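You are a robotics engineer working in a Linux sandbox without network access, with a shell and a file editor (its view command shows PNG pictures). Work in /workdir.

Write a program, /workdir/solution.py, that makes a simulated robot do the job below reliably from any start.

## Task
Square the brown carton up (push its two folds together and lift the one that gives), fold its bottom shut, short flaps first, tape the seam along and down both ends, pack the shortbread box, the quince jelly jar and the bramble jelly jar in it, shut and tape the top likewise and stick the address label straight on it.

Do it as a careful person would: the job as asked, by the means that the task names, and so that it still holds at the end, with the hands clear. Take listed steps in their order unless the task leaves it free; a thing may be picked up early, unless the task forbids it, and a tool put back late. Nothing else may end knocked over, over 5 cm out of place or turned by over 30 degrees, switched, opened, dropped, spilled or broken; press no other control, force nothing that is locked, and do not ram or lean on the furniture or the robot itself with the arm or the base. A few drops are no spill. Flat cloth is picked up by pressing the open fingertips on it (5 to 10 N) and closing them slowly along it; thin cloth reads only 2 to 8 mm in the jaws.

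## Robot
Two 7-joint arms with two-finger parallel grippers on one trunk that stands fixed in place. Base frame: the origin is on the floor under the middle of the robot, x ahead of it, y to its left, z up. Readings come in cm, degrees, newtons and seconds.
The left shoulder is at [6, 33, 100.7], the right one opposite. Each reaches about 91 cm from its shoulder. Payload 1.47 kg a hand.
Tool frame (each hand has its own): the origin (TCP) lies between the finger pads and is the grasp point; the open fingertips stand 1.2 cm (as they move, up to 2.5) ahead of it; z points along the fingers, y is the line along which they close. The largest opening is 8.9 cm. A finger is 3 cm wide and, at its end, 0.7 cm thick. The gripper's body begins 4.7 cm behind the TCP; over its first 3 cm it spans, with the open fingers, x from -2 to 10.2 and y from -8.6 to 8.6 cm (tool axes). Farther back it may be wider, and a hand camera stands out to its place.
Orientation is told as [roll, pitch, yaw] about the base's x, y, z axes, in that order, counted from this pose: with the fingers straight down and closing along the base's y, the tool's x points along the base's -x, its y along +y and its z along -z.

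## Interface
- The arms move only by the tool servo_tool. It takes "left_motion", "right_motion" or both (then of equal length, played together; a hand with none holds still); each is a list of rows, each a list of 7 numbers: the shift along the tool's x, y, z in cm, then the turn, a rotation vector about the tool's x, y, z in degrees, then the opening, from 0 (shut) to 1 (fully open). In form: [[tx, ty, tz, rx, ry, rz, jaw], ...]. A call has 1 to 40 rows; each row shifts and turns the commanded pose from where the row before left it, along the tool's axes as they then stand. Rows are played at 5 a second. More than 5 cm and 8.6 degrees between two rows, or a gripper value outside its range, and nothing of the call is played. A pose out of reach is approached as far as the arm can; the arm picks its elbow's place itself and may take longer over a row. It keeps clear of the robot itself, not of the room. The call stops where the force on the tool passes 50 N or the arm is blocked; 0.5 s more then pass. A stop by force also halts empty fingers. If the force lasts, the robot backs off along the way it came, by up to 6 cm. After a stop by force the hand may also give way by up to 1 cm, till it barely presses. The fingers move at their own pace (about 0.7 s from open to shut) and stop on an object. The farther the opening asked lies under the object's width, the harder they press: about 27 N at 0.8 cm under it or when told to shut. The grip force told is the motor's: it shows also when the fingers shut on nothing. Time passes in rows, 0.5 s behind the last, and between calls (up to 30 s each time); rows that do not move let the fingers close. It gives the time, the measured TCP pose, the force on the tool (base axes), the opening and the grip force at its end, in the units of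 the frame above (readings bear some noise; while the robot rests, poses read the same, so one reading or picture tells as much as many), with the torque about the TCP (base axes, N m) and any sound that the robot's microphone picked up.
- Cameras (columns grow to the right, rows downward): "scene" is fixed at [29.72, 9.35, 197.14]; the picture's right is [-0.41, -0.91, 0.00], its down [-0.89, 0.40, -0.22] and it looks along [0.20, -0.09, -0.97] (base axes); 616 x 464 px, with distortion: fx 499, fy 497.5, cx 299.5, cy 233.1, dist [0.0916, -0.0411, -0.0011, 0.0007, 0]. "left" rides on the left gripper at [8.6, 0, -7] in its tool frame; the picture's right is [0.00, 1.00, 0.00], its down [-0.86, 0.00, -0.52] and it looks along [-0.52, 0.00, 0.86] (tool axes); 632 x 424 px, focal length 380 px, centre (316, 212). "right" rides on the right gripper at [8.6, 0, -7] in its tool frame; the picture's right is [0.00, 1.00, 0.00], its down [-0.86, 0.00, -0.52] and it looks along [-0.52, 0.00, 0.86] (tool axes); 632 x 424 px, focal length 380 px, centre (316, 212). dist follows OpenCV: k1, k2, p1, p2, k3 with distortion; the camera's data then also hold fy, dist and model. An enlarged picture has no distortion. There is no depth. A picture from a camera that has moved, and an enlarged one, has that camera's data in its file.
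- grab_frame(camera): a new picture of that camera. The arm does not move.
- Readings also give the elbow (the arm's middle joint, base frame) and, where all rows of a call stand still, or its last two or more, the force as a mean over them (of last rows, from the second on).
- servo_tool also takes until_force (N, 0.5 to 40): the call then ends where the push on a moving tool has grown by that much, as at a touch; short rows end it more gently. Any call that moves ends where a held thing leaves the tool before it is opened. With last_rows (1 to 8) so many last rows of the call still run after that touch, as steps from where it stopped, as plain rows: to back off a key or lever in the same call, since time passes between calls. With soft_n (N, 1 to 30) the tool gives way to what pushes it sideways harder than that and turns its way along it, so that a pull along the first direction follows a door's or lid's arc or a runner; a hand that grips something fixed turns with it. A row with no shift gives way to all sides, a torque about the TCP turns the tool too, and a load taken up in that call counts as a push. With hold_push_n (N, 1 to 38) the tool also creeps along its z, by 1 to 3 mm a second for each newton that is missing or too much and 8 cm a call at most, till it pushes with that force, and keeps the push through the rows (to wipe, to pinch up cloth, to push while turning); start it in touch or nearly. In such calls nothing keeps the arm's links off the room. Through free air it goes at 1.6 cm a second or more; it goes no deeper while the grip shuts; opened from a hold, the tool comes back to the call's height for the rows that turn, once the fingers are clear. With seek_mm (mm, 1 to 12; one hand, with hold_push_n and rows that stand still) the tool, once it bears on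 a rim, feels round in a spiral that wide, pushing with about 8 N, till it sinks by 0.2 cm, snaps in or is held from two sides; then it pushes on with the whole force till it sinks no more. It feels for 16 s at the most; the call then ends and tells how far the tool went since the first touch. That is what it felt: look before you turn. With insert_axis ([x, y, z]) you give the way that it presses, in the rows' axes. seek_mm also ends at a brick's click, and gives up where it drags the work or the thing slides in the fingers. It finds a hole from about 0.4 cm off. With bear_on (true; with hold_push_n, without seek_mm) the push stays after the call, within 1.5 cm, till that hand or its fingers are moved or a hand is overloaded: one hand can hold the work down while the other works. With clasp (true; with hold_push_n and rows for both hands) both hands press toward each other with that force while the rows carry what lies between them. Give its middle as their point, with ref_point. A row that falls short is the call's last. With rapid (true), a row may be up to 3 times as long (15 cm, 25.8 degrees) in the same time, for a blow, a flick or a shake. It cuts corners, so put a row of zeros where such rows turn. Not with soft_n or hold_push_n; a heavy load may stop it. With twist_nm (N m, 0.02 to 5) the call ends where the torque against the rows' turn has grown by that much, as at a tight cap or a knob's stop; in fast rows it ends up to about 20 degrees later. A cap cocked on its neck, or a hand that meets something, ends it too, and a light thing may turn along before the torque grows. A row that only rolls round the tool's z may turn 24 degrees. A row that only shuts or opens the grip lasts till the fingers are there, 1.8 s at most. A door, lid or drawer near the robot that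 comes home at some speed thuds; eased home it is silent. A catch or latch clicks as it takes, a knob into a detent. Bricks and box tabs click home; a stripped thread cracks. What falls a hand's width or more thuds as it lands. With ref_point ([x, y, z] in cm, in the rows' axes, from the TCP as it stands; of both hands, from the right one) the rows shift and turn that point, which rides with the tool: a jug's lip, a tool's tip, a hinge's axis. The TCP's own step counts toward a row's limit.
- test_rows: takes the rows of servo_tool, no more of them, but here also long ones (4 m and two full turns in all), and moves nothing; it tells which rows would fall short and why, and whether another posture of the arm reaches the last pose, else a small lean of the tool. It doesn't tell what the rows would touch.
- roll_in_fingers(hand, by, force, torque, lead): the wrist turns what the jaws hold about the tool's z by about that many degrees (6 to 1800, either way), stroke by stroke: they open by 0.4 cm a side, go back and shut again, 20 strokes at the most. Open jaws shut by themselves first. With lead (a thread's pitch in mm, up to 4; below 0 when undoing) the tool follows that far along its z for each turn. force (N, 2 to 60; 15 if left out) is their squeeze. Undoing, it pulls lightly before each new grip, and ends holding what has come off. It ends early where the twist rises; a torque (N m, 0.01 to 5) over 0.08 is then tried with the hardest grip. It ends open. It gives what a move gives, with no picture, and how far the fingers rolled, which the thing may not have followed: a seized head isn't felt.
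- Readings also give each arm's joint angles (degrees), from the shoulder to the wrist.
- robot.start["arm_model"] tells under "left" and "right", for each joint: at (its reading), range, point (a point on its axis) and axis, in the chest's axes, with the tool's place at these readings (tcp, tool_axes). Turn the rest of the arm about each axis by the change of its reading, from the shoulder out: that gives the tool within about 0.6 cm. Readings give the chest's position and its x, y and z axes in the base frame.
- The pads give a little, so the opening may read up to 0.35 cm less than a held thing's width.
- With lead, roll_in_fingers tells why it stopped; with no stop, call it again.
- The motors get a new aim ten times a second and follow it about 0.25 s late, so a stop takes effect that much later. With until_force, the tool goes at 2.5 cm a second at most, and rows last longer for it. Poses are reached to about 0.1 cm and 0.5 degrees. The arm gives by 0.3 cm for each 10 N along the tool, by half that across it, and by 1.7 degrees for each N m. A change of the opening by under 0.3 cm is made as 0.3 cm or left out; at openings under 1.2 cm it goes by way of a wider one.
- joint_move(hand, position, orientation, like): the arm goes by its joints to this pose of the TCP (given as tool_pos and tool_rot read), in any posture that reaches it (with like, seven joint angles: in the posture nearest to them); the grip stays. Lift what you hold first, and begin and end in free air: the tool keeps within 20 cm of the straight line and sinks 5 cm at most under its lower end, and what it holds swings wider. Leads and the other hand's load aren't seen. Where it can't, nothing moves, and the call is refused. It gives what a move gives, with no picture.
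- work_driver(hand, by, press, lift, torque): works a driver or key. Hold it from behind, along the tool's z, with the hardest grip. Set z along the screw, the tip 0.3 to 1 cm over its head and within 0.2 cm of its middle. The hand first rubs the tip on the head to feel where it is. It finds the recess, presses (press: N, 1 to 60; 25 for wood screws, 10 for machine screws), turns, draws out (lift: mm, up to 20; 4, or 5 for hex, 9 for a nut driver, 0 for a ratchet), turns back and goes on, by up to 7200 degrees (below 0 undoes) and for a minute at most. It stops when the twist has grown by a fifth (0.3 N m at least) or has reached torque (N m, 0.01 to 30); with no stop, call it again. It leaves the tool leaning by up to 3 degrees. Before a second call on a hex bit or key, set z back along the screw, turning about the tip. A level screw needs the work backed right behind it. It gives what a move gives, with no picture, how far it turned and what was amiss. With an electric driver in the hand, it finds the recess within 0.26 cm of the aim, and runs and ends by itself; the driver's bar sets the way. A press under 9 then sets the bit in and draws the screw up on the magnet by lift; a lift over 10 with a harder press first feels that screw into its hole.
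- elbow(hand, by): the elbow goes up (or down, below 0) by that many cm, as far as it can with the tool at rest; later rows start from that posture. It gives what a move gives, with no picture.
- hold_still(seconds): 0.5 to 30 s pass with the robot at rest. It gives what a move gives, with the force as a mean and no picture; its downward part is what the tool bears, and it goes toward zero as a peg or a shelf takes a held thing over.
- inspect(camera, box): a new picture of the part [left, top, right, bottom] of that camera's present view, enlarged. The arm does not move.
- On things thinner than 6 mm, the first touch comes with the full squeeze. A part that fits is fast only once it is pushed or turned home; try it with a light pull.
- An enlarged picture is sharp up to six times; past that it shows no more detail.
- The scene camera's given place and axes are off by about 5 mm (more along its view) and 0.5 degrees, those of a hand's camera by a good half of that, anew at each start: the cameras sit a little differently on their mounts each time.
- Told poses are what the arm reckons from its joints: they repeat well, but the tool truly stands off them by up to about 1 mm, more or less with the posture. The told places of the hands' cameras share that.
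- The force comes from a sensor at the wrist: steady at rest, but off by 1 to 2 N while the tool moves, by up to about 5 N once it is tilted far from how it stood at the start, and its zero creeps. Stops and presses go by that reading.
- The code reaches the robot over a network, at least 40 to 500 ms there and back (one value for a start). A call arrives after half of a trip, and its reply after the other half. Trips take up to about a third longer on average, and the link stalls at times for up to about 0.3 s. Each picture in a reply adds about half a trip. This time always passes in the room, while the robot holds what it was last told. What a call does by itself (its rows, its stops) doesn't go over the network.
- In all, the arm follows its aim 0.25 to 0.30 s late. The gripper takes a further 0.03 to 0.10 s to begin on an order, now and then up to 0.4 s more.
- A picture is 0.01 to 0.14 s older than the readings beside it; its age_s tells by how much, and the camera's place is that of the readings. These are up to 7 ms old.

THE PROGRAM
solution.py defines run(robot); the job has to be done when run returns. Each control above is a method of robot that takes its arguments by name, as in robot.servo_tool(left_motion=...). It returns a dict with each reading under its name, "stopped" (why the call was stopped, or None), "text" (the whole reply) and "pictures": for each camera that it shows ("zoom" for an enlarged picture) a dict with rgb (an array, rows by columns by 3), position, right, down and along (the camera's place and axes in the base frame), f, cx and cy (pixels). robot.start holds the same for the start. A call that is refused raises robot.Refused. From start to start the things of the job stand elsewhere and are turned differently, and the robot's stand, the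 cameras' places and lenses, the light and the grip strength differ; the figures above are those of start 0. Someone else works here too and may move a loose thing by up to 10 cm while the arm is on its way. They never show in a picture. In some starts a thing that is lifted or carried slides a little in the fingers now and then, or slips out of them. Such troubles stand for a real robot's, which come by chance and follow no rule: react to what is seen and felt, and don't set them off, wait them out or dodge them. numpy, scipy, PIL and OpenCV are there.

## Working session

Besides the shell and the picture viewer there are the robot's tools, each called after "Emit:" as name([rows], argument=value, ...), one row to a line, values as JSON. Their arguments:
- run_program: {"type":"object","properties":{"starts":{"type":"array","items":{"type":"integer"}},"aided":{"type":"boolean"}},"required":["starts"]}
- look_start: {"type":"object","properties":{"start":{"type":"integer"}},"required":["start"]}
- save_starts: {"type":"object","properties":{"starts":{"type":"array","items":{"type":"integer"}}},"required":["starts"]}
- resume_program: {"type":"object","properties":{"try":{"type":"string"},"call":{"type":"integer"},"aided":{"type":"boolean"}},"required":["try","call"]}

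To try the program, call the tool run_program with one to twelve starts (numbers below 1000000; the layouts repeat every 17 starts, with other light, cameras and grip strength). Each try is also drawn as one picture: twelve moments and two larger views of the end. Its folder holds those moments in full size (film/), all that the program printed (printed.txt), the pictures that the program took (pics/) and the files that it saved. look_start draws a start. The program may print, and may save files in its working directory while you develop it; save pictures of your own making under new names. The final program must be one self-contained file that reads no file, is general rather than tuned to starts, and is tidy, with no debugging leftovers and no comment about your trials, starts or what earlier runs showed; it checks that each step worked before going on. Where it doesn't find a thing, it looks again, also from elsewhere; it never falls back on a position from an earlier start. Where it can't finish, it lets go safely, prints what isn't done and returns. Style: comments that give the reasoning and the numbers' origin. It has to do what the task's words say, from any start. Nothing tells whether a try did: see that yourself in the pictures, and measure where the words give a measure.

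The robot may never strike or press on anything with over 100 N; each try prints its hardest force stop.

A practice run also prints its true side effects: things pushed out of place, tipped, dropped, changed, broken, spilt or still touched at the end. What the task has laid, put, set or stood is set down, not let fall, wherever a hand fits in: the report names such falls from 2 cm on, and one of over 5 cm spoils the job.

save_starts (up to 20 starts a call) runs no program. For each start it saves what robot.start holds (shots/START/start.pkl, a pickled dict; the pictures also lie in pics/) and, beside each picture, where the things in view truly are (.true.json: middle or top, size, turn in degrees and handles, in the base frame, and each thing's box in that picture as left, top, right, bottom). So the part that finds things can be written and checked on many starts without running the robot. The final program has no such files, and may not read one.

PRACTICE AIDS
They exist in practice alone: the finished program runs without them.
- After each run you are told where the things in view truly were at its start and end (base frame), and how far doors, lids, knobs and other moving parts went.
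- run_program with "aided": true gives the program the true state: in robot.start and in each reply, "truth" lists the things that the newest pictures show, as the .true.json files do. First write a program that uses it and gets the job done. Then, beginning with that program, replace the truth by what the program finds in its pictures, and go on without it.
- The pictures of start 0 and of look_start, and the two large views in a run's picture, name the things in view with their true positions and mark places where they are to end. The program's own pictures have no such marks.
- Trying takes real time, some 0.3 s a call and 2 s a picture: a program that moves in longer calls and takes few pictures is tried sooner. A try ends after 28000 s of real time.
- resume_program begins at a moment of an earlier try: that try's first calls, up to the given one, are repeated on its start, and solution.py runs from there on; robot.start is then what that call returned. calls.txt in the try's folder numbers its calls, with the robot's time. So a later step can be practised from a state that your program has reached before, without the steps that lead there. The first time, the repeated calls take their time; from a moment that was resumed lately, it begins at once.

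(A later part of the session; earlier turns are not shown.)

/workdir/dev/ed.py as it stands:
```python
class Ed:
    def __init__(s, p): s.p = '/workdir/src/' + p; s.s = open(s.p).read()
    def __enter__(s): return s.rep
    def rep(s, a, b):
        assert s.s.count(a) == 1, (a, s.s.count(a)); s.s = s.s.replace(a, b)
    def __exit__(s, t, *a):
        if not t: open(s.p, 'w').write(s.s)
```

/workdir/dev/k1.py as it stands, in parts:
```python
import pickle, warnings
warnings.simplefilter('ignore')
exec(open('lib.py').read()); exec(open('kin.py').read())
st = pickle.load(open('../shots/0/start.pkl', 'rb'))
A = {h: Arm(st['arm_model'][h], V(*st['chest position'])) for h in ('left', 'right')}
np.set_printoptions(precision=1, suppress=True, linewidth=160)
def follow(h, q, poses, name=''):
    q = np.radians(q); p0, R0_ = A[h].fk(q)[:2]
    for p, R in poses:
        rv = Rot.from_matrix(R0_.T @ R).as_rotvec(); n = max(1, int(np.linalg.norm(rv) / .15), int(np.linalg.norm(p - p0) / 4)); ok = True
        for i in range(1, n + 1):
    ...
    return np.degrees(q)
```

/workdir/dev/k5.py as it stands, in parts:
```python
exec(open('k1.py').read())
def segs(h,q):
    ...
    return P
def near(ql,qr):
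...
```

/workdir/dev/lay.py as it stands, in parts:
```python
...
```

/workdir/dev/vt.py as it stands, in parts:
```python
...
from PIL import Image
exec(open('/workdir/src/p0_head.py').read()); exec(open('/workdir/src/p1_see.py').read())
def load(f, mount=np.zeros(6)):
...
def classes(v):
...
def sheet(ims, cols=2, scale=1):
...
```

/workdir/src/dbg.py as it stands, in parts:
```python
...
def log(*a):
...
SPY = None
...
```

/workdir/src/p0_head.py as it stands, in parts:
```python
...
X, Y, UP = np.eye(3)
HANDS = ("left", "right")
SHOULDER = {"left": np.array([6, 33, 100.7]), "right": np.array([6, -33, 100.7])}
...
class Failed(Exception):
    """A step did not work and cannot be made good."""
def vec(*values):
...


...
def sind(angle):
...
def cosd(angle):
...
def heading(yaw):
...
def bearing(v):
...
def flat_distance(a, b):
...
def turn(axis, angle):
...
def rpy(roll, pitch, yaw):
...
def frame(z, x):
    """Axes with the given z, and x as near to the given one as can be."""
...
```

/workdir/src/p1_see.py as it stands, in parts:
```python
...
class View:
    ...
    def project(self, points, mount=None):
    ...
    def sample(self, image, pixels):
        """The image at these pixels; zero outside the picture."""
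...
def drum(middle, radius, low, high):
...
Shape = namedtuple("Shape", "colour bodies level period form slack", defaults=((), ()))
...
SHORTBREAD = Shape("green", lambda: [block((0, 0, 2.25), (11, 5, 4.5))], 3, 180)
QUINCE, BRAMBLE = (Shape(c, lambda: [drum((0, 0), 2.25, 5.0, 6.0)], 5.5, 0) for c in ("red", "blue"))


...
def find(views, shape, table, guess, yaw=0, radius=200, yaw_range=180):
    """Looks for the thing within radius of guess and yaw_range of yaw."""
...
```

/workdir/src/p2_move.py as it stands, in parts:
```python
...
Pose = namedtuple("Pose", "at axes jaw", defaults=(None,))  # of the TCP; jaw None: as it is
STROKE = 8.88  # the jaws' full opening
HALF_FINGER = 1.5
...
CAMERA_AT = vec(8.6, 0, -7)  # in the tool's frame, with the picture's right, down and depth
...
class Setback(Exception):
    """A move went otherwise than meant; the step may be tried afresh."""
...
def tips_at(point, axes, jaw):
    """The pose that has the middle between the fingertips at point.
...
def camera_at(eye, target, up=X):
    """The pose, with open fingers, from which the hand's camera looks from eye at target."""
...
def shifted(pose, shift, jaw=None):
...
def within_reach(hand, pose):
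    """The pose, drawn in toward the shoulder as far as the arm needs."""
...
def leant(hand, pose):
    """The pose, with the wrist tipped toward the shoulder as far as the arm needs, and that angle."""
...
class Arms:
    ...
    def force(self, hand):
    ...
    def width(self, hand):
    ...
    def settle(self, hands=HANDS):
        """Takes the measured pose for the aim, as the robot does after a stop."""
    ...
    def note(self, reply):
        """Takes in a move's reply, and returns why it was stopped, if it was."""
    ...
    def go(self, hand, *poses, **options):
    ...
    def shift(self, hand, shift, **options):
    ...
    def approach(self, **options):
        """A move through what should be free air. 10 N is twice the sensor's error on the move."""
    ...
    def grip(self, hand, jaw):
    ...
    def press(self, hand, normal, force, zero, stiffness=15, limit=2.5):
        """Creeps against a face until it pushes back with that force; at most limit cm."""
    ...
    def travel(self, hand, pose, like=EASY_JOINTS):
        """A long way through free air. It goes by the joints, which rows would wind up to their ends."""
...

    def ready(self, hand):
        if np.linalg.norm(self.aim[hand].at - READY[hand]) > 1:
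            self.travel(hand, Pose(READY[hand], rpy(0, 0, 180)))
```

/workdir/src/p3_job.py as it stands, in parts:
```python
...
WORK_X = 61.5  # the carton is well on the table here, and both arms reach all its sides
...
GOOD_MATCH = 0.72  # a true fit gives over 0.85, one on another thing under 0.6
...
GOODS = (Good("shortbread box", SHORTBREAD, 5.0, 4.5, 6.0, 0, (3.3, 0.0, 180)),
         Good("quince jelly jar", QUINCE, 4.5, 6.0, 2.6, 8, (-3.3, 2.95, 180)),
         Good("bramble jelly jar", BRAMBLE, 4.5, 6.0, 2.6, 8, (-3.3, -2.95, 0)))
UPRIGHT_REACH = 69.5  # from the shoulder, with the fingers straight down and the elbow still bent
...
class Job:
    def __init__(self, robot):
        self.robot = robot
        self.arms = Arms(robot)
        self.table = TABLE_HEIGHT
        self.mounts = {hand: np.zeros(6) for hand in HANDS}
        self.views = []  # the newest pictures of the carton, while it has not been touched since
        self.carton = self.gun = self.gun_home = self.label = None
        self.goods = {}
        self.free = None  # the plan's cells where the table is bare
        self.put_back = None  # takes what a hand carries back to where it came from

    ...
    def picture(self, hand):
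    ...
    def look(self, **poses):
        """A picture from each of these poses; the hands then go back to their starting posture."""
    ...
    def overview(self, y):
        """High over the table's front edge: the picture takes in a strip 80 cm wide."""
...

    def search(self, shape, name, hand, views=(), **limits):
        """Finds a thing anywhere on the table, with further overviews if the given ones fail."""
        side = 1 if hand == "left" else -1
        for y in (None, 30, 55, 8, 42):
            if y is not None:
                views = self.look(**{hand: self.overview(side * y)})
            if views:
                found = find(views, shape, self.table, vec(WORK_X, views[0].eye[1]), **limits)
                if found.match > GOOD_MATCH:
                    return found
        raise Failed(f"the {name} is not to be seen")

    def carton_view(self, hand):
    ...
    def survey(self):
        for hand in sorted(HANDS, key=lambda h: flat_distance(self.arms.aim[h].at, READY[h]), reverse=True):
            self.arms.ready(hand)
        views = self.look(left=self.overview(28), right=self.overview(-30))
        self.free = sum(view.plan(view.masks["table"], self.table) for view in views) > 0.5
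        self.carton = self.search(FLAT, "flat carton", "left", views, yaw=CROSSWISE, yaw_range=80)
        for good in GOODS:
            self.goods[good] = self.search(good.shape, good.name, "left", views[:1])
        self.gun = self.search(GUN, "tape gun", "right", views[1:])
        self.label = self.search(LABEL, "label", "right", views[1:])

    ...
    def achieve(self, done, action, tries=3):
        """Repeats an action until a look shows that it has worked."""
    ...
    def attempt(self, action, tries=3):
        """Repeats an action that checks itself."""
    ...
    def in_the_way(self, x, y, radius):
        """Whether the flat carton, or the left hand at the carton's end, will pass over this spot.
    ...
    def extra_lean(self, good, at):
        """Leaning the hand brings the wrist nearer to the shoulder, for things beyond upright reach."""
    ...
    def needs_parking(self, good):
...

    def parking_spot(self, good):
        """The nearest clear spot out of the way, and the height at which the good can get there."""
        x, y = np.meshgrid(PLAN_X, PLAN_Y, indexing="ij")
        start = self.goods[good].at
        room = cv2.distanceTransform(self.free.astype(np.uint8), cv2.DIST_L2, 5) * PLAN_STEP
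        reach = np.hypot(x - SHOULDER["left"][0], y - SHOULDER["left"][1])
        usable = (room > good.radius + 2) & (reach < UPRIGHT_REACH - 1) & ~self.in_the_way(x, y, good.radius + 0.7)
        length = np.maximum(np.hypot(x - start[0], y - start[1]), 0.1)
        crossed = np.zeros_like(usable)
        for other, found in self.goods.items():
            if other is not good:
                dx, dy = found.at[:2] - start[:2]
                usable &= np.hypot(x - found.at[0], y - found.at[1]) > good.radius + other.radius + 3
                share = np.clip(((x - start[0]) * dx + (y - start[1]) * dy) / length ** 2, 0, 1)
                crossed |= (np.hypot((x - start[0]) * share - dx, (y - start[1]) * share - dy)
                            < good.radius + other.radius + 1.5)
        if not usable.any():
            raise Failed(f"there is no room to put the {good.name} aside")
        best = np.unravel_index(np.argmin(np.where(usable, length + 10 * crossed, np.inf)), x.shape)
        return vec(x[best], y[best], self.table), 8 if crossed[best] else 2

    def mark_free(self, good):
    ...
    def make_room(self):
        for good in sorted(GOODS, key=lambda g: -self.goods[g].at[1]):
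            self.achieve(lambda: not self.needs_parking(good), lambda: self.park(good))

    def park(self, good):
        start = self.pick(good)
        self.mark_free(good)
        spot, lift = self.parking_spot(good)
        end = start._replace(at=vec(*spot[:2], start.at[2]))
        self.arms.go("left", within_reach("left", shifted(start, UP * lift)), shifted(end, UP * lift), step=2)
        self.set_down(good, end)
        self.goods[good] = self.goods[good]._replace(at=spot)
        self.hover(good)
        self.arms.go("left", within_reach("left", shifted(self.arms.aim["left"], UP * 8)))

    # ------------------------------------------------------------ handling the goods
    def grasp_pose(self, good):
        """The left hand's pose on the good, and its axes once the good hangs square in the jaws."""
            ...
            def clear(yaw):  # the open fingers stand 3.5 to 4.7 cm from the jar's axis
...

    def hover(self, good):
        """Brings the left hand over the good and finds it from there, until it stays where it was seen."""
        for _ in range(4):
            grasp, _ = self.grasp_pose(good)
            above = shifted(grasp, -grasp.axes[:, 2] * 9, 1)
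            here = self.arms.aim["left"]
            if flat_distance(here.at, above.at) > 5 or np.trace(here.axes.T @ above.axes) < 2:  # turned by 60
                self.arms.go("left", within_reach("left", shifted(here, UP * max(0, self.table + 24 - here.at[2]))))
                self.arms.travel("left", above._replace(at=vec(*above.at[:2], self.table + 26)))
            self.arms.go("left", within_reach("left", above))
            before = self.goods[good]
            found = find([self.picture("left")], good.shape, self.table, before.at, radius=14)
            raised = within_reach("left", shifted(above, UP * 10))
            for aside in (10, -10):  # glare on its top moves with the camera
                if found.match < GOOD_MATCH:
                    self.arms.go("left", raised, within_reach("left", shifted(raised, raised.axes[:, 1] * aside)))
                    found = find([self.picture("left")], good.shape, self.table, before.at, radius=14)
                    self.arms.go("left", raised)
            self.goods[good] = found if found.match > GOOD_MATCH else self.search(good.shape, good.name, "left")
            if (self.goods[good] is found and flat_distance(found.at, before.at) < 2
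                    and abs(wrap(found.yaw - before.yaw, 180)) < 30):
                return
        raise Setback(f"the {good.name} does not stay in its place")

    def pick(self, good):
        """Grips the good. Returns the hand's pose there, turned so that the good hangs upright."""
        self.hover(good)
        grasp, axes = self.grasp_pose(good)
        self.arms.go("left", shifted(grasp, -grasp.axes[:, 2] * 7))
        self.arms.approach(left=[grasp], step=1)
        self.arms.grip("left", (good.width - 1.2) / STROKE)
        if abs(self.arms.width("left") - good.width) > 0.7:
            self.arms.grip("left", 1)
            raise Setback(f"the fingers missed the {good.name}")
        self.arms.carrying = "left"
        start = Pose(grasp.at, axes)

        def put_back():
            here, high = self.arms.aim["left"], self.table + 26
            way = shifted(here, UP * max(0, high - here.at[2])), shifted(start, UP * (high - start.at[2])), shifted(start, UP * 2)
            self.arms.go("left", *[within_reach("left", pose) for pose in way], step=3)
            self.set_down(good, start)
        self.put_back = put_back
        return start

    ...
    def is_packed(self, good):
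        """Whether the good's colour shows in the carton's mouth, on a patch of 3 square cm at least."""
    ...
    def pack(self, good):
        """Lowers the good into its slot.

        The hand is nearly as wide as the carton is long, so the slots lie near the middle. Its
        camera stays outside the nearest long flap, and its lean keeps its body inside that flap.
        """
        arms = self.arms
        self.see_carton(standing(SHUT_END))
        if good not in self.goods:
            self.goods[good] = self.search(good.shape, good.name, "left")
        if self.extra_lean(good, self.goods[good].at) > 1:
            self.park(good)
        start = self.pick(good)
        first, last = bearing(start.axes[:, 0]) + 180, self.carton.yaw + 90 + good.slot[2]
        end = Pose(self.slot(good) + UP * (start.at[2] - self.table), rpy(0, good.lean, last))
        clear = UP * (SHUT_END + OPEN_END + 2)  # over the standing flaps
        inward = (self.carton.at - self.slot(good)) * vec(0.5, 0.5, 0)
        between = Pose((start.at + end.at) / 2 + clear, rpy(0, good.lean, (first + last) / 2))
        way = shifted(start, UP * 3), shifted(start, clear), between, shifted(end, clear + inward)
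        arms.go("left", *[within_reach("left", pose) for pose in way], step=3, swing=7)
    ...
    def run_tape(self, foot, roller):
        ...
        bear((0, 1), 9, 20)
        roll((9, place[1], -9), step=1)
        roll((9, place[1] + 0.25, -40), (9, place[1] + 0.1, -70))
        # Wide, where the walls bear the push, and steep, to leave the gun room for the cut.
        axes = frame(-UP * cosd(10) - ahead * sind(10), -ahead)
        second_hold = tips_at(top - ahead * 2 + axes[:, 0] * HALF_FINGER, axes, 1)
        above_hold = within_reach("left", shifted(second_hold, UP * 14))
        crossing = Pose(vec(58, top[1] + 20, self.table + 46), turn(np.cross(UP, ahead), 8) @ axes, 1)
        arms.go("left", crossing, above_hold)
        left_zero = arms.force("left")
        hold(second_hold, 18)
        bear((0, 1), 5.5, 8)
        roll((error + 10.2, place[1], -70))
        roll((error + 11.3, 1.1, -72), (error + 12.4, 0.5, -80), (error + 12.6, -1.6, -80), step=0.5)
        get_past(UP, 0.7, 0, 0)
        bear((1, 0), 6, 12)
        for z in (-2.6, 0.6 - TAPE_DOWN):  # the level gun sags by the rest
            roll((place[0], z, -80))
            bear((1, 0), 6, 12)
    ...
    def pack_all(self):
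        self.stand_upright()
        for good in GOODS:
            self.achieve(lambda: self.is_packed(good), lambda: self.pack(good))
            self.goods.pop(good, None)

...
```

```bash
cd /workdir; src/sm 081 | cut -c1-700
```

```text
24 (L7) 704 calls {'park': 2, 'place_flat': 1} | s3 snap; s4@354 the shortbread box does not stay in its place [hover:946]; s6 snap
26 (L9) 483 calls {'park': 2, 'place_flat': 1, 'fold_short_flaps': 1, 'fold_long_flaps': 1} | s3 snap; s4@358 the shortbread box does not stay in its place [hover:946]; s4@419 the shortbread box does not stay in its place [hover:946]; s4@480 the shortbread box does not stay in its place [hover:946]; s4@483 the shortbread box does not stay in its place [achieve:799]
27 (L10) 654 calls {'place_flat': 1} | s3 snap; s4@346 the fingers missed the quince jelly jar [pick:957]; s6 snap
28 (L11) 395 calls {'park': 2, 'place_flat': 1, 'fold_short_flaps': 1, 'fold_long_flaps': 1} | s3 snap; s4@361 thud; s4@361 the left hand lost what it held [note:490]; s4@395 the bramble jelly jar is not to be seen [search:735]
29 (L12) 48 calls {} | s0@22 the fingers missed the shortbread box [pick:957]; s0@36 the fingers missed the shortbread box [pick:957]; s0@46 the fingers missed the shortbread box [pick:957]; s0@48 the fingers missed the shortbread box [achieve:799]
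30 (L13) 636 calls {'park': 4, 'place_flat': 1} | s3 snap; s6 snap
32 (L15) 639 calls {'park': 2, 'place_flat': 1} | s3 snap; s6 snap
33 (L16) 675 calls {'park': 4, 'place_flat': 1} | s0@36 the fingers missed the quince jelly jar [pick:957]; s3@257 out of reach; s3@257 would meet; s3@258 out of reach; s3@258 would meet; s3@259 out of reach; s3@259 would meet; s3@259 the arm met something or fell short [move:538]; s3 snap; s6@483 the tape gun sits askew in the fingers [pick_gun:1328]; s6 snap
```

```bash
cd /workdir; src/lg 081:26 296 318 | grep -E "FIT|PIC" | cut -c1-90; src/lg 081:29 8 48 | grep -E "FIT|pick|!!|PIC" | cut -c1-100; src/lg 081:28 356 372 | cut -c1-150 | grep -E "pack|pick|PIC|FIT b|FIT blue"; src/lg 081:33 255 259 j | cut -c1-130
```

```text
298 PIC v298_left see_carton:747
302 PIC v302_right see_carton:747
   FIT card lv6.5 [90, 0, 0] -> [64.55, 4.29] -90.2 [89.0, 0.0, 0.0, -0.0, 0.0, 90.0, 90.0
   FIT card lv4.9 [90, 0, 0] -> [61.07, 4.37] -90.1 [90.0, 2.0, 3.0, 3.0, 2.0, 90.0, 90.0,
305 PIC v305_left is_packed:982
   FIT card lv4.9 [90, 0, 0] -> [61.07, 4.37] -90.1 [90.0, 2.0, 3.0, 3.0, 2.0, 90.0, 90.0,
310 PIC v310_left hover:935
   FIT green lv3.0 [] -> [75.35, 30.26] 39.5 [] m0.65
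312 PIC v312_left hover:940
   FIT green lv3.0 [] -> [75.53, 30.22] 38.7 [] m0.49
315 PIC v315_left hover:940
   FIT green lv3.0 [] -> [75.47, 30.37] 40.4 [] m0.50
318 PIC v318_left search:730
   FIT card lv0.7 [2, 0, 0] -> [63.11, 5.22] -93.0 [3.0, -0.0, 0.0, -0.0, 0.0, -0.0, 0.0, -0.0, 0.0]
   FIT green lv3.0 [] -> [80.17, 30.49] 83.0 [] m0.99
   FIT red lv5.5 [] -> [64.51, 26.89] -2.4 [] m1.00
   FIT blue lv5.5 [] -> [59.73, 40.67] -0.7 [] m1.00
   FIT red lv5.0 [] -> [63.2, -26.38] 4.7 [] m1.00
   FIT white lv7.5 [8.0, 0.0] -> [77.0, -40.22] 6.4 [7.5, -1.0] m1.00
18 PIC v018_left hover:935
   FIT green lv3.0 [] -> [80.41, 30.79] 84.2 [] m1.00
19 [38] pick:952 L 79.0,30.8,85.9 F -0,-0,0 w7.6
20 [42] pick:953 L 80.5,30.7,79.0 F 0,-0,0 w7.6
21 [43] pick:954 L 80.5,30.7,79.0 F 0,-0,0 w3.8
22 [45] pick:956 L 80.5,30.7,79.0 F 0,-0,0 w8.9
!!  Setback the fingers missed the shortbread box ['achieve:793', '<lambda>:893', 'park:896', 'pick:
28 PIC v028_left hover:935
   FIT green lv3.0 [] -> [88.92, 26.73] -92.2 [] m1.00
32 PIC v032_left hover:935
   FIT green lv3.0 [] -> [88.69, 27.05] 86.8 [] m1.00
33 [66] pick:952 L 84.9,27.3,85.0 F 0,-0,-0 w7.6
34 [70] pick:953 L 88.7,27.0,79.0 F 0,-0,-0 w7.6
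35 [71] pick:954 L 88.8,27.1,79.3 F 1,-0,2 w3.8
36 [73] pick:956 L 88.7,27.1,79.1 F 0,-0,0 w8.9
!!  Setback the fingers missed the shortbread box ['achieve:793', '<lambda>:893', 'park:896', 'pick:
42 PIC v042_left hover:935
   FIT green lv3.0 [] -> [90.64, 26.86] 86.4 [] m0.99
43 [86] pick:952 L 86.4,27.3,84.7 F 1,0,-0 w7.6
44 [90] pick:953 L 90.7,27.0,79.3 F -0,-0,-0 w7.6
45 [92] pick:954 L 90.7,26.9,79.2 F 0,-0,-0 w3.8
46 [94] pick:956 L 90.7,26.9,79.2 F 0,-0,-0 w8.9
!!  Setback the fingers missed the shortbread box ['achieve:793', '<lambda>:893', 'park:896', 'pick:
!!  Failed the fingers missed the shortbread box ['g:1754', 'prepare:1625', 'make_room:893', 'achiev
357 PIC v357_left hover:935
   FIT blue lv5.5 [] -> [61.21, 40.6] -2.8 [] m0.92
358 [886] pick:952 L 60.3,40.6,87.7 F -0,0,1 w7.2
359 [890] pick:953 L 61.4,40.7,80.7 F -0,-0,1 w7.2
360 [892] pick:954 L 61.4,40.7,80.7 F -1,-1,2 w4.4
361 [894] pack:1006 L 61.0,39.1,98.2 F 0,0,1 w3.2 heard: thud stopped in row 8 (left hand): the held thing left the tool
!!  Dropped the left hand lost what it held ['pack:1006', 'go:548', 'move:525', 'note:490']
364 [899] is_packed:982 L 54.3,5.4,107.3 F 0,-1,0 w3.2
365 [901] is_packed:982 L 54.3,5.4,107.3 F 0,-0,0 w8.8
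366 PIC v366_left is_packed:982
367 [905] is_packed:982 L 55.0,30.9,106.0 F 0,0,0 w8.8
369 PIC v369_left see_carton:747
372 PIC v372_right see_carton:747
255 [620] run_tape:1459 R 50.2,16.4,102.7 F -0,0,-4 w2.2 j 94,43,-40,117,40,-53,-42
256 [622] run_tape:1459 R 50.9,15.2,103.7 F -1,1,-4 w2.2 j 87,38,-33,119,38,-56,-41
257 [624] run_tape:1459 R 50.9,15.2,103.7 F -1,1,-4 w2.2 j 87,38,-33,119,38,-56,-41 right hand out of reach, approached as far as 
258 [625] run_tape:1459 R 50.9,15.2,103.7 F -1,1,-4 w2.2 j 87,38,-33,119,38,-56,-41 right hand out of reach, approached as far as 
259 [626] run_tape:1459 R 50.9,15.2,103.7 F -1,1,-4 w2.2 j 87,38,-33,119,38,-56,-41 right hand out of reach, approached as far as 
!!  Setback the arm met something or fell short ['run_tape:1459', 'roll:1381', 'go:548', 'move:538']
```

```bash
cd /workdir; cat > tmp/t2.py <<'E'
exec(open('/workdir/dev/vt.py').read())
ims=[]
for p in ('081_start26/v310_left','081_start26/v312_left'):
    v=load('/workdir/runs/'+p); ims+=[v.rgb,classes(v)]
import glob
ims+=[load('/workdir/runs/081_start29/v032_left').rgb, load(sorted(glob.glob('/workdir/runs/081_start28/v3[78]*_left.png'))[0][:-4]).rgb]
sheet(ims,2,0.8)
E
python tmp/t2.py; src/lg 081:33 236 250 j | grep "hold.* L " | tail -1 | cut -c1-120; src/lg 081:33 228 245 j | grep "run_tape.* L " | tail -1 | cut -c1-120
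```

```text
246 [603] hold:1400 L 62.9,-8.0,90.8 F 2,-4,18 w8.9 j 8,52,46,67,-34,65,-12
238 [592] run_tape:1445 L 61.2,-6.6,105.0 F 0,-0,0 w8.9 j 12,46,48,50,-29,85,-16
```

View /workdir/tmp/m.png

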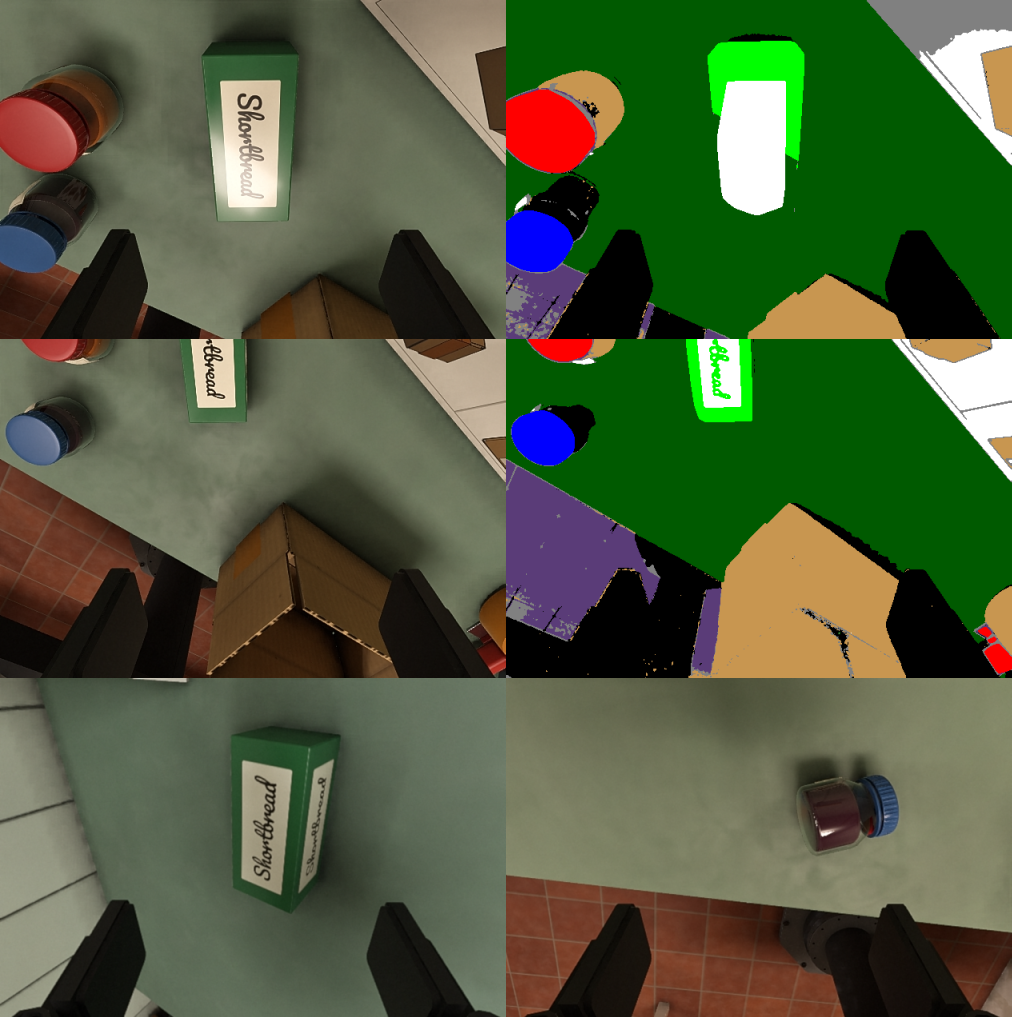

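```bash
cd /workdir/dev; cat > k6.py <<'E'
exec(open('k5.py').read().split('for ql,qr')[0])
from scipy.optimize import least_squares
qr=(87,38,-33,119,38,-56,-41)
ql=np.radians((8,52,46,67,-34,65,-12)); p,R=A['left'].fk(ql)[:2]
def solve(p,R,j3):
    def res(q):
        pp,RR=A['left'].fk(q)[:2]; return np.r_[pp-p,30*cv2.Rodrigues(R@RR.T)[0].ravel(),30*(q[2]-np.radians(j3))]
    r=least_squares(res,ql); return np.degrees(r.x),r.cost
def dist(ql,qr):
    L,Rr=segs('left',ql),segs('right',qr); t=np.linspace(0,1,25)[:,None]
    return min(np.linalg.norm((L[i]+(L[i+1]-L[i])*t)[:,None]-(Rr[j]+(Rr[j+1]-Rr[j])*t)[None],axis=2).min() for i in (1,2) for j in (4,))
for j3 in (46,20,0,-20,-45,70):
    q,c=solve(p,R,j3); print(j3,q.round(0),round(c,2),round(dist(q,qr),1),segs('left',q)[1])
ahead=V(cosd(117),sind(117),0) if 'cosd' in dir() else np.array([-.454,.891,0])
for tilt in (8,16):
    R2=cv2.Rodrigues(np.cross([0,0,1],ahead)*np.radians(tilt))[0]@R
    for j3 in (46,0,-30):
        q,c=solve(p,R2,j3); print('tilt',10+tilt,j3,round(c,2),round(dist(q,qr),1))
E
python k6.py
```

```text
46 [  8.  52.  46.  67. -34.  65. -12.] 0.0 10.7 [ 30.6  25.7 115.8]
20 [ 22.  45.  20.  68. -11.  60. -22.] 0.0 11.7 [ 27.7  22.3 118. ]
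0 [ 35.  43.   0.  68.   5.  60. -30.] 0.0 12.0 [ 25.7  19.4 118.4]
-20 [ 47.  45. -20.  68.  21.  62. -38.] 0.0 12.1 [ 23.8  16.5 118. ]
-45 [ 60.  52. -45.  66.  42.  68. -47.] 0.0 11.5 [ 21.7  12.9 116. ]
70 [ -0.  64.  70.  65. -57.  75.  -4.] 0.0 9.1 [ 33.1  28.2 112. ]
tilt 18 46 0.0 9.8
tilt 18 0 0.0 11.3
tilt 18 -30 0.0 11.6
tilt 26 46 0.0 7.7
tilt 26 0 0.0 9.7
tilt 26 -30 0.0 10.5
```

```bash
cd /workdir
python - <<'E'
exec(open('/workdir/dev/ed.py').read())
with Ed('p1_see.py') as rep:
    rep('''QUINCE, BRAMBLE = (Shape(c, lambda: [drum((0, 0), 2.25, 5.0, 6.0)], 5.5, 0) for c in ("red", "blue"))
''','''QUINCE, BRAMBLE = (Shape(c, lambda: [drum((0, 0), 2.25, 5.0, 6.0)], 5.5, 0) for c in ("red", "blue"))  # their lids


def fallen_lid(colour):
    """The lid of a jar that lies on its side, with its axis along x."""
    return Shape(colour, lambda: [drum((0, 0), 2.25, -0.5, 0.5) @ turn(Y, 90) + UP * 2.6], 3, 180)
''')
with Ed('p2_move.py') as rep:
    rep('''    def ready(self, hand):
''','''    def raise_elbow(self, hand):
        with contextlib.suppress(self.robot.Refused):  # it is as high as it goes
            self.settle(HANDS if self.note(self.robot.elbow(hand=hand, by=8)) else [hand])

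    def ready(self, hand):
''')
with Ed('p3_job.py') as rep:
    rep('''        arms.go("left", crossing, above_hold)
''','''        arms.go("left", crossing, above_hold)
        arms.raise_elbow("left")
''')
    rep('''        self.goods = {}
''','''        self.goods = {}
        self.fallen = set()  # the jars that were last seen lying; their place is then that of the lid
''')
    rep('''    def search(self, shape, name, hand, views=(), **limits):
        """Finds a thing anywhere on the table, with further overviews if the given ones fail."""
        side = 1 if hand == "left" else -1
        for y in (None, 30, 55, 8, 42):
            if y is not None:
                views = self.look(**{hand: self.overview(side * y)})
            if views:
                found = find(views, shape, self.table, vec(WORK_X, views[0].eye[1]), **limits)
                if found.match > GOOD_MATCH:
                    return found
        raise Failed(f"the {name} is not to be seen")
''','''    def overviews(self, name, hand, views=()):
        """The given pictures, and then new ones of that hand's half of the table, till a thing is found."""
        if views:
            yield views
        for y in (30, 55, 8, 42):
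            yield self.look(**{hand: self.overview(y if hand == "left" else -y)})
        raise Failed(f"the {name} is not to be seen")

    def search(self, shape, name, hand, views=(), **limits):
        for views in self.overviews(name, hand, views):
            found = find(views, shape, self.table, vec(WORK_X, views[0].eye[1]), **limits)
            if found.match > GOOD_MATCH:
                return found
''')
    rep('''            self.goods[good] = self.search(good.shape, good.name, "left", views[:1])
''','''            self.search_good(good, views[:1])
''')
    s0=open('/workdir/src/p3_job.py').read()
    a=s0.index('    def hover(self, good):'); b=s0.index('        grasp, axes = self.grasp_pose(good)\n        self.arms.go("left", shifted(grasp, -grasp.axes[:, 2] * 7))')
    rep(s0[a:b],'''    def see_good(self, good, views, guess, radius):
        """Whether the good shows there; if so, its place is noted."""
        found = find(views, good.shape, self.table, guess, radius=radius)
        if found.match > GOOD_MATCH:
            self.fallen.discard(good)
        elif good.shape.period == 0:
            found = find(views, fallen_lid(good.shape.colour), self.table, guess, radius=radius)
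            if found.match < 0.5:  # the jar may hide a part of it
                return False
            self.fallen.add(good)
        else:
            return False
        self.goods[good] = found
        return True

    def search_good(self, good, views=()):
        for views in self.overviews(good.name, "left", views):
            if self.see_good(good, views, vec(WORK_X + 10, 35), 45):
                return

    def go_over(self, grasp):
        """Brings the open left hand 9 cm behind that pose, by a high way if it has far to go."""
        above, here = within_reach("left", shifted(grasp, -grasp.axes[:, 2] * 9, 1)), self.arms.aim["left"]
        if flat_distance(here.at, above.at) > 5 or np.trace(here.axes.T @ above.axes) < 2:  # turned by 60
            self.arms.go("left", within_reach("left", shifted(here, UP * max(0, self.table + 24 - here.at[2]))))
            self.arms.travel("left", above._replace(at=vec(*above.at[:2], self.table + 26)))
        self.arms.go("left", above)
        return above

    def hover(self, good):
        """Finds the good from close over it, until it stays where it was seen."""
        for _ in range(4):
            before = self.goods[good]
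            above = self.go_over(self.grasp_pose(good)[0])
            for aside in (0, 12, -12):  # glare on its top moves with the camera
                if aside:
                    eye = above.at + above.axes @ (CAMERA_AT + Y * aside) + UP * 10
                    way = shifted(above, UP * 12), camera_at(eye, before.at, above.axes[:, 0])
                    self.arms.go("left", *[within_reach("left", pose) for pose in way])
                if self.see_good(good, [self.picture("left")], before.at, 14):
                    break
            else:
                self.search_good(good)
            if flat_distance(self.goods[good].at, before.at) < 2:
                return
        raise Setback(f"the {good.name} does not stay in its place")

    def make_graspable(self, good):
        """Finds the good anew, and sets right what a fall or another hand has done to it."""
        for _ in range(3):
            self.hover(good)
            found = self.goods[good]
            crosswise = abs(sind(found.yaw - bearing(found.at - SHOULDER["left"]))) if good.shape.period else 0
            if good in self.fallen:
                self.stand_up(good)
            elif self.extra_lean(good, found.at) * crosswise > 13:  # the far finger would pass over it
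                self.draw_near(good)
            else:
                return
        raise Setback(f"the {good.name} cannot be taken as it lies")

    def draw_near(self, good):
        """Slides the box into upright reach under the spread fingertips, clear of the other goods."""
        arms, found = self.arms, self.goods[good]
        outward, beyond = bearing(found.at - SHOULDER["left"]), flat_distance(found.at, SHOULDER["left"]) - UPRIGHT_REACH
        end = max((found.at - heading(outward + d) * beyond for d in (0, 20, -20)), key=lambda at: min(
            [10] + [flat_distance(at, other.at) for other in self.goods.values() if other is not found]))
        axes = rpy(0, self.extra_lean(good, found.at) + 3, 180 + outward)
        top = tips_at(found.at + UP * good.height + axes[:, 0] * HALF_FINGER, axes, 0.3)
        self.go_over(shifted(top, UP * 2))
        arms.approach(left=[shifted(top, UP)], step=1)
        arms.press("left", UP, 7, arms.force("left"))
        arms.shift("left", end - found.at, step=1)
        arms.shift("left", UP * 6)
        self.goods[good] = found._replace(at=end)

    def stand_up(self, good):
        """Takes a fallen jar by its body and stands it on a clear spot near the table's front edge.

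        The hand leans over the lid by 15 degrees at first, and the other way by 66 at last, where it
        nearly touches the table. The jar rights itself from what is left of the quarter turn.
        """
        arms, lid = self.arms, self.goods[good].at
        view, = self.look(left=camera_at(lid + vec(-1, 0, 32), lid))
        if not self.see_good(good, [view], lid, 14) or good not in self.fallen:
            return
        lid, axis = self.goods[good].at, heading(self.goods[good].yaw)
        sides = np.array([[lid + axis * s * side + UP * good.radius for s in np.linspace(1.5, 5, 15)] for side in (1, -1)])
        axis *= (1, -1)[np.argmin(view.sample(view.masks["table"], view.project(sides)).sum(1))]
        axis, held = -axis, 3.2  # from the base to the lid; the fingers take it that far above the base
        grasp, _ = leant("left", Pose(lid - axis * (5.5 - held) + UP * 3.3, frame(-UP * cosd(15) - axis * sind(15), axis), 0.9))
        self.go_over(grasp)
        self.take(good, grasp, 2 * good.radius)
        self.put_back = self.put_down
        self.mark_free(good)
        spot, _ = self.parking_spot(good, WORK_X - 2)
        end = Pose(spot + UP * (held + 0.5), rpy(0, 66, 180 + bearing(spot - SHOULDER["left"])))
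        arms.go("left", within_reach("left", shifted(grasp, UP * 20)))
        arms.travel("left", shifted(end, UP * 22))
        arms.go("left", shifted(end, UP * 2), step=2)
        arms.go("left", shifted(end, -UP), step=0.3, touch=3)
        arms.carrying = None
        arms.grip("left", 0.9)
        arms.shift("left", UP * 20, step=2)
        self.goods[good] = self.goods[good]._replace(at=spot)

    def take(self, good, grasp, width):
        self.arms.go("left", within_reach("left", shifted(grasp, -grasp.axes[:, 2] * 7)))
        self.arms.approach(left=[grasp], step=1)
        self.arms.grip("left", (width - 1.6) / STROKE)
        if abs(self.arms.width("left") - width) > 0.9:  # a box on its side is 0.5 narrower
            self.arms.grip("left", 1)
            raise Setback(f"the fingers missed the {good.name}")
        self.arms.carrying = "left"

    def pick(self, good):
        """Grips the good. Returns the hand's pose there, turned so that the good hangs upright."""
''')
    rep('''        self.arms.go("left", shifted(grasp, -grasp.axes[:, 2] * 7))
        self.arms.approach(left=[grasp], step=1)
        self.arms.grip("left", (good.width - 1.2) / STROKE)
        if abs(self.arms.width("left") - good.width) > 0.7:
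            self.arms.grip("left", 1)
            raise Setback(f"the fingers missed the {good.name}")
        self.arms.carrying = "left"
''','''        self.go_over(grasp)
        self.take(good, grasp, good.width)
''')
    rep('''    def parking_spot(self, good):
''','''    def parking_spot(self, good, farthest=np.inf):
''')
    rep('''        usable = (room > good.radius + 2) & (reach < UPRIGHT_REACH - 1) & ~self.in_the_way(x, y, good.radius + 0.7)
''','''        usable = (room > good.radius + 2) & (reach < UPRIGHT_REACH - 1) & (x < farthest)
        usable &= ~self.in_the_way(x, y, good.radius + 0.7)
''')
    rep('''            self.achieve(lambda: not self.needs_parking(good), lambda: self.park(good))

    def park(self, good):
        start = self.pick(good)
''','''            self.achieve(lambda: not self.needs_parking(good), lambda: self.park(good), tries=4)

    def park(self, good):
        self.make_graspable(good)
        start = self.pick(good)
''')
    rep('''        self.goods[good] = self.goods[good]._replace(at=spot)
        self.hover(good)
        self.arms.go("left", within_reach("left", shifted(self.arms.aim["left"], UP * 8)))
''','''        self.goods[good] = self.goods[good]._replace(at=spot)
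        self.make_graspable(good)
        self.arms.go("left", within_reach("left", shifted(self.arms.aim["left"], UP * 8)))
''')
    rep('''        if good not in self.goods:
            self.goods[good] = self.search(good.shape, good.name, "left")
        if self.extra_lean''','''        if good not in self.goods:
            self.search_good(good)
        self.make_graspable(good)
        if self.extra_lean''')
    rep('''            self.achieve(lambda: self.is_packed(good), lambda: self.pack(good))
''','''            self.achieve(lambda: self.is_packed(good), lambda: self.pack(good), tries=4)
''')
    rep('''        axis *= (1, -1)[np.argmin(view.sample(view.masks["table"], view.project(sides)).sum(1))]
        axis, held = -axis, 3.2  # from the base to the lid; the fingers take it that far above the base
''','''        bare = view.sample(view.masks["table"], view.project(sides)).sum(1)
        axis *= 1 if bare[0] > bare[1] else -1  # from the base to the lid, beyond which the table shows
        held = 3.2  # the fingers take it that far from its base
''')
E
cat > src/x5.py <<'E'
# lay jars down on purpose, and have them stood up again
def steps(self):
    def tip(good, side):
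        self.make_graspable(good); st = self.pick(good); a = self.arms; self.mark_free(good)
        at = vec(64, 42, self.table + 9); y = 180 + bearing(at - SHOULDER['left'])
        a.go('left', shifted(st, UP * 14), Pose(at + UP * 10, rpy(0, 8, y)))
        a.go('left', Pose(at + UP * 3, turn(heading(side), 55) @ rpy(0, 8, y)), Pose(at + UP * .5, turn(heading(side), 55) @ rpy(0, 8, y)))
        a.carrying = None; a.grip('left', 1); a.shift('left', UP * 15); a.ready('left')
    def f():
        self.attempt(self.survey); self.attempt(self.feel_table)
        for good, side in ((GOODS[2], -90), (GOODS[1], 0), (GOODS[2], 180)):
            self.attempt(lambda: tip(good, side))
            self.attempt(lambda: self.make_graspable(good))
            log('   DONE', good.name, self.goods[good].at, [(k, t['centre'], t['tilt']) for k, t in SPY.T.items() if 'jar' in k]); SPY.T.clear()
    return [('x', f)]
Job.steps = steps
E
src/mk x5.py; python dev/lay.py | cut -c1-170 | head -20
```

```text
 0 gun  72,-24/   5 C  69, 11/ -93 S  65, 41/-163 Q  56, 32 B  72, 28 L  63,-43/ -75 lf    -    [ 30  65 103] [ 45  -9 105] 380 False (424, 632)
 1 gun  72,-19/   5 C  62, 18/ -82 S  66, 47/   8 Q  61, 37 B  78, 29 L  62,-36/ -78 lf    -    [ 27  67 109] [ 46  -7 103] 380 False (424, 632)
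 2 gun      -       C  60, 10/ -94 S  62, 32/ -88 Q  71, 39 B  72, 26 L  66,-41/ -65 lf    -    [ 37  28 109] [ 38 -10 106] 380 False (424, 632)
 3 gun  72,-24/   5 C  66,  7/-107 S  72, 39/  94 Q  65, 28 B  76, 28 L  66,-38/-100 lf    -    [ 31  65 109] [ 44 -15 105] 380 False (424, 632)
 4 gun  72,-24/   5 C  61, 10/ -94 S  66, 32/ 108 Q  80, 28 B  63, 46 L  71,-41/ -74 lf    -    [ 47  26 101] [ 45 -11 102] 380 False (424, 632)
 5 gun      -       C  65,-18/-130 S  69,  6/-119 Q  58,  2 B  58, 17 L  65,-69/ -94 lf    -    [46  6 99] [ 40 -31 107] 380 False (424, 632)
 6 gun      -       C      -       S  75, 32/-120 Q  60, 22 B  71, 20 L  70,-46/-116 lf    -    [ 34  62 106] [ 38 -10 107] 380 False (424, 632)
 7 gun  72,-14/   5 C  62, 20/ -75 S  75, 40/ -26 Q  63, 39 B  58, 56 L  67,-32/-125 lf    -    [ 41  32 106] [46  1 99] 380 False (424, 632)
 8 gun  72,-24/   5 C  62,  8/ -78 S  76, 34/ -95 Q  65, 44 B  60, 25 L  61,-40/ -83 lf    -    [ 37  28 109] [45 -9 98] 380 False (424, 632)
 9 gun  72,-24/   5 C  63,  9/ -84 S  76, 30/-141 Q  64, 24 B  61, 38 L  65,-40/-126 lf    -    [ 38  27 109] [ 44 -13 103] 380 False (424, 632)
10 gun  72,-19/   5 C  70, 13/ -93 S  74, 40/  44 Q  72, 30 B  60, 47 L  73,-37/ -77 lf    -    [ 51  41 105] [ 45  -9 104] 380 False (424, 632)
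11 gun  72,-24/   5 C  63, 10/ -78 S  76, 28/ -73 Q  62, 31 B  61, 40 L  59,-42/-114 lf    -    [ 51  28 101] [46 -8 99] 380 False (424, 632)
12 gun      -       C      -       S  80, 31/ -96 Q  65, 27 B  60, 41 L  77,-40/ -84 lf    -    [ 31  64 105] [ 38 -10 107] 380 False (424, 632)
13 gun  72,-19/   5 C  69, 16/-103 S  78, 36/ 115 Q  64, 36 B  57, 52 L  61,-36/ -59 lf    -    [ 47  43 100] [ 45  -9 101] 380 False (424, 632)
14 gun      -       C  63, -3/ -96 S  78, 17/  78 Q  59, 18 B  56, 30 L  73,-49/ -88 lf    -    [ 41  22 105] [ 43 -16 106] 380 False (424, 632)
15 gun  72,-14/   5 C  69, 20/-120 S  74, 41/ 155 Q  59, 42 B  64, 54 L  74,-30/-111 lf    -    [ 44  47 101] [50 -3 99] 380 False (424, 632)
16 gun  72,-44/   5 C  64,-15/-119 S  65, 15/ -12 Q  68,  5 B  70, 27 L  60,-61/ -87 lf    -    [ 49   9 106] [ 44 -24 103] 380 False (424, 632)
```

Emit:
run_program(starts=[31], aided=true)

```text
start 31: the program ran to its end; ended at 292 s after 157 calls; force stops 0; side effects: none; picture: runs/082_start31/film.png
truly, at the start (base frame, cm): brown carton middle [62.9, -3.2, 74.2], turned -96.0 degrees; shortbread box middle [78.1, 17.1, 76.2], turned 78.0 degrees; brown carton inside top [59.0, -2.8, 80.3], turned -96.0 degrees; quince jelly jar middle [58.7, 18.5, 77.0], turned -88.0 degrees; bramble jelly jar middle [56.5, 30.4, 77.0], turned 97.0 degrees; address label middle [73.0, -49.1, 81.5], turned -88.0 degrees; brown carton right bottom flap middle [53.9, -18.8, 74.4], turned to -0.0 degrees (shut 90.0, open 0.0); brown carton back bottom flap middle [54.0, -14.3, 75.0], turned to 0.0 degrees (shut 90.0, open 0.0); brown carton back wall middle [61.6, -15.1, 75.0], turned to 178.0 degrees (shut 90.0, open 0.0); brown carton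 back top flap middle [69.2, -16.0, 75.0], turned to 0.0 degrees (shut 90.0, open 0.0); red tape gun middle [71.9, -33.8, 76.9], turned 5.0 degrees; brown carton front bottom flap middle [55.3, -2.3, 74.2], turned to 0.0 degrees (shut 90.0, open 0.0); brown carton left bottom flap middle [56.2, 2.1, 74.8], turned to 0.0 degrees (shut 90.0, open 0.0); brown carton front top flap middle [70.5, -4.0, 74.2], turned to 0.0 degrees (shut 90.0, open 0.0); brown carton left wall middle [63.4, 1.3, 74.8], turned to 2.0 degrees (shut 90.0, open 0.0); brown carton left top flap middle [70.6, 0.5, 74.8], turned to 0.0 degrees (shut 90.0, open 0.0)
truly, at the end (base frame, cm): brown carton middle [62.9, -3.2, 74.2], turned -96.0 degrees; shortbread box middle [78.1, 17.1, 76.2], turned 78.0 degrees; brown carton inside top [59.0, -2.8, 80.3], turned -96.0 degrees; quince jelly jar middle [63.5, 47.3, 77.0], turned -64.0 degrees; bramble jelly jar middle [63.8, 39.8, 77.0], turned -74.0 degrees; address label middle [73.0, -49.1, 81.5], turned -88.0 degrees; brown carton right bottom flap middle [53.9, -18.8, 74.4], turned to -0.0 degrees (shut 90.0, open 0.0); brown carton right wall middle [61.1, -19.6, 74.4], turned to 2.0 degrees (shut 90.0, open 0.0); red tape gun middle [71.9, -33.8, 76.9], turned 5.0 degrees; brown carton back bottom flap middle [54.0, -14.3, 75.0], turned to 0.0 degrees (shut 90.0, open 0.0); brown carton back wall middle [61.6, -15.1, 75.0], turned to 178.0 degrees (shut 90.0, open 0.0); brown carton back top flap middle [69.2, -16.0, 75.0], turned to 0.0 degrees (shut 90.0, open 0.0); label stand middle [75.7, -49.1, 77.7], turned -88.0 degrees; brown carton left bottom flap middle [56.2, 2.1, 74.8], turned to 0.0 degrees (shut 90.0, open 0.0); brown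 carton front bottom flap middle [55.3, -2.3, 74.2], turned to 0.0 degrees (shut 90.0, open 0.0); brown carton left wall middle [63.4, 1.3, 74.8], turned to 2.0 degrees (shut 90.0, open 0.0)
truly, parts that move: brown carton right bottom flap turns from 90 (shut) to 0 (open) degrees: -0 at the start, -0 to -0 on the way, -0 at the end; brown carton back bottom flap turns from 90 (shut) to 0 (open) degrees: 0 at the start, 0 to 0 on the way, 0 at the end; brown carton back wall turns from 90 (shut) to 0 (open) degrees: 178 at the start, 178 to 178 on the way, 178 at the end; brown carton back top flap turns from 90 (shut) to 0 (open) degrees: 0 at the start, 0 to 0 on the way, 0 at the end; brown carton front bottom flap turns from 90 (shut) to 0 (open) degrees: 0 at the start, 0 to 0 on the way, 0 at the end; brown carton left bottom flap turns from 90 (shut) to 0 (open) degrees: 0 at the start, 0 to 0 on the way, 0 at the end; brown carton front top flap turns from 90 (shut) to 0 (open) degrees: 0 at the start, 0 to 0 on the way, 0 at the end; brown carton left wall turns from 90 (shut) to 0 (open) degrees: 2 at the start, 2 to 2 on the way, 2 at the end
The carton is packed, taped and labelled.
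```

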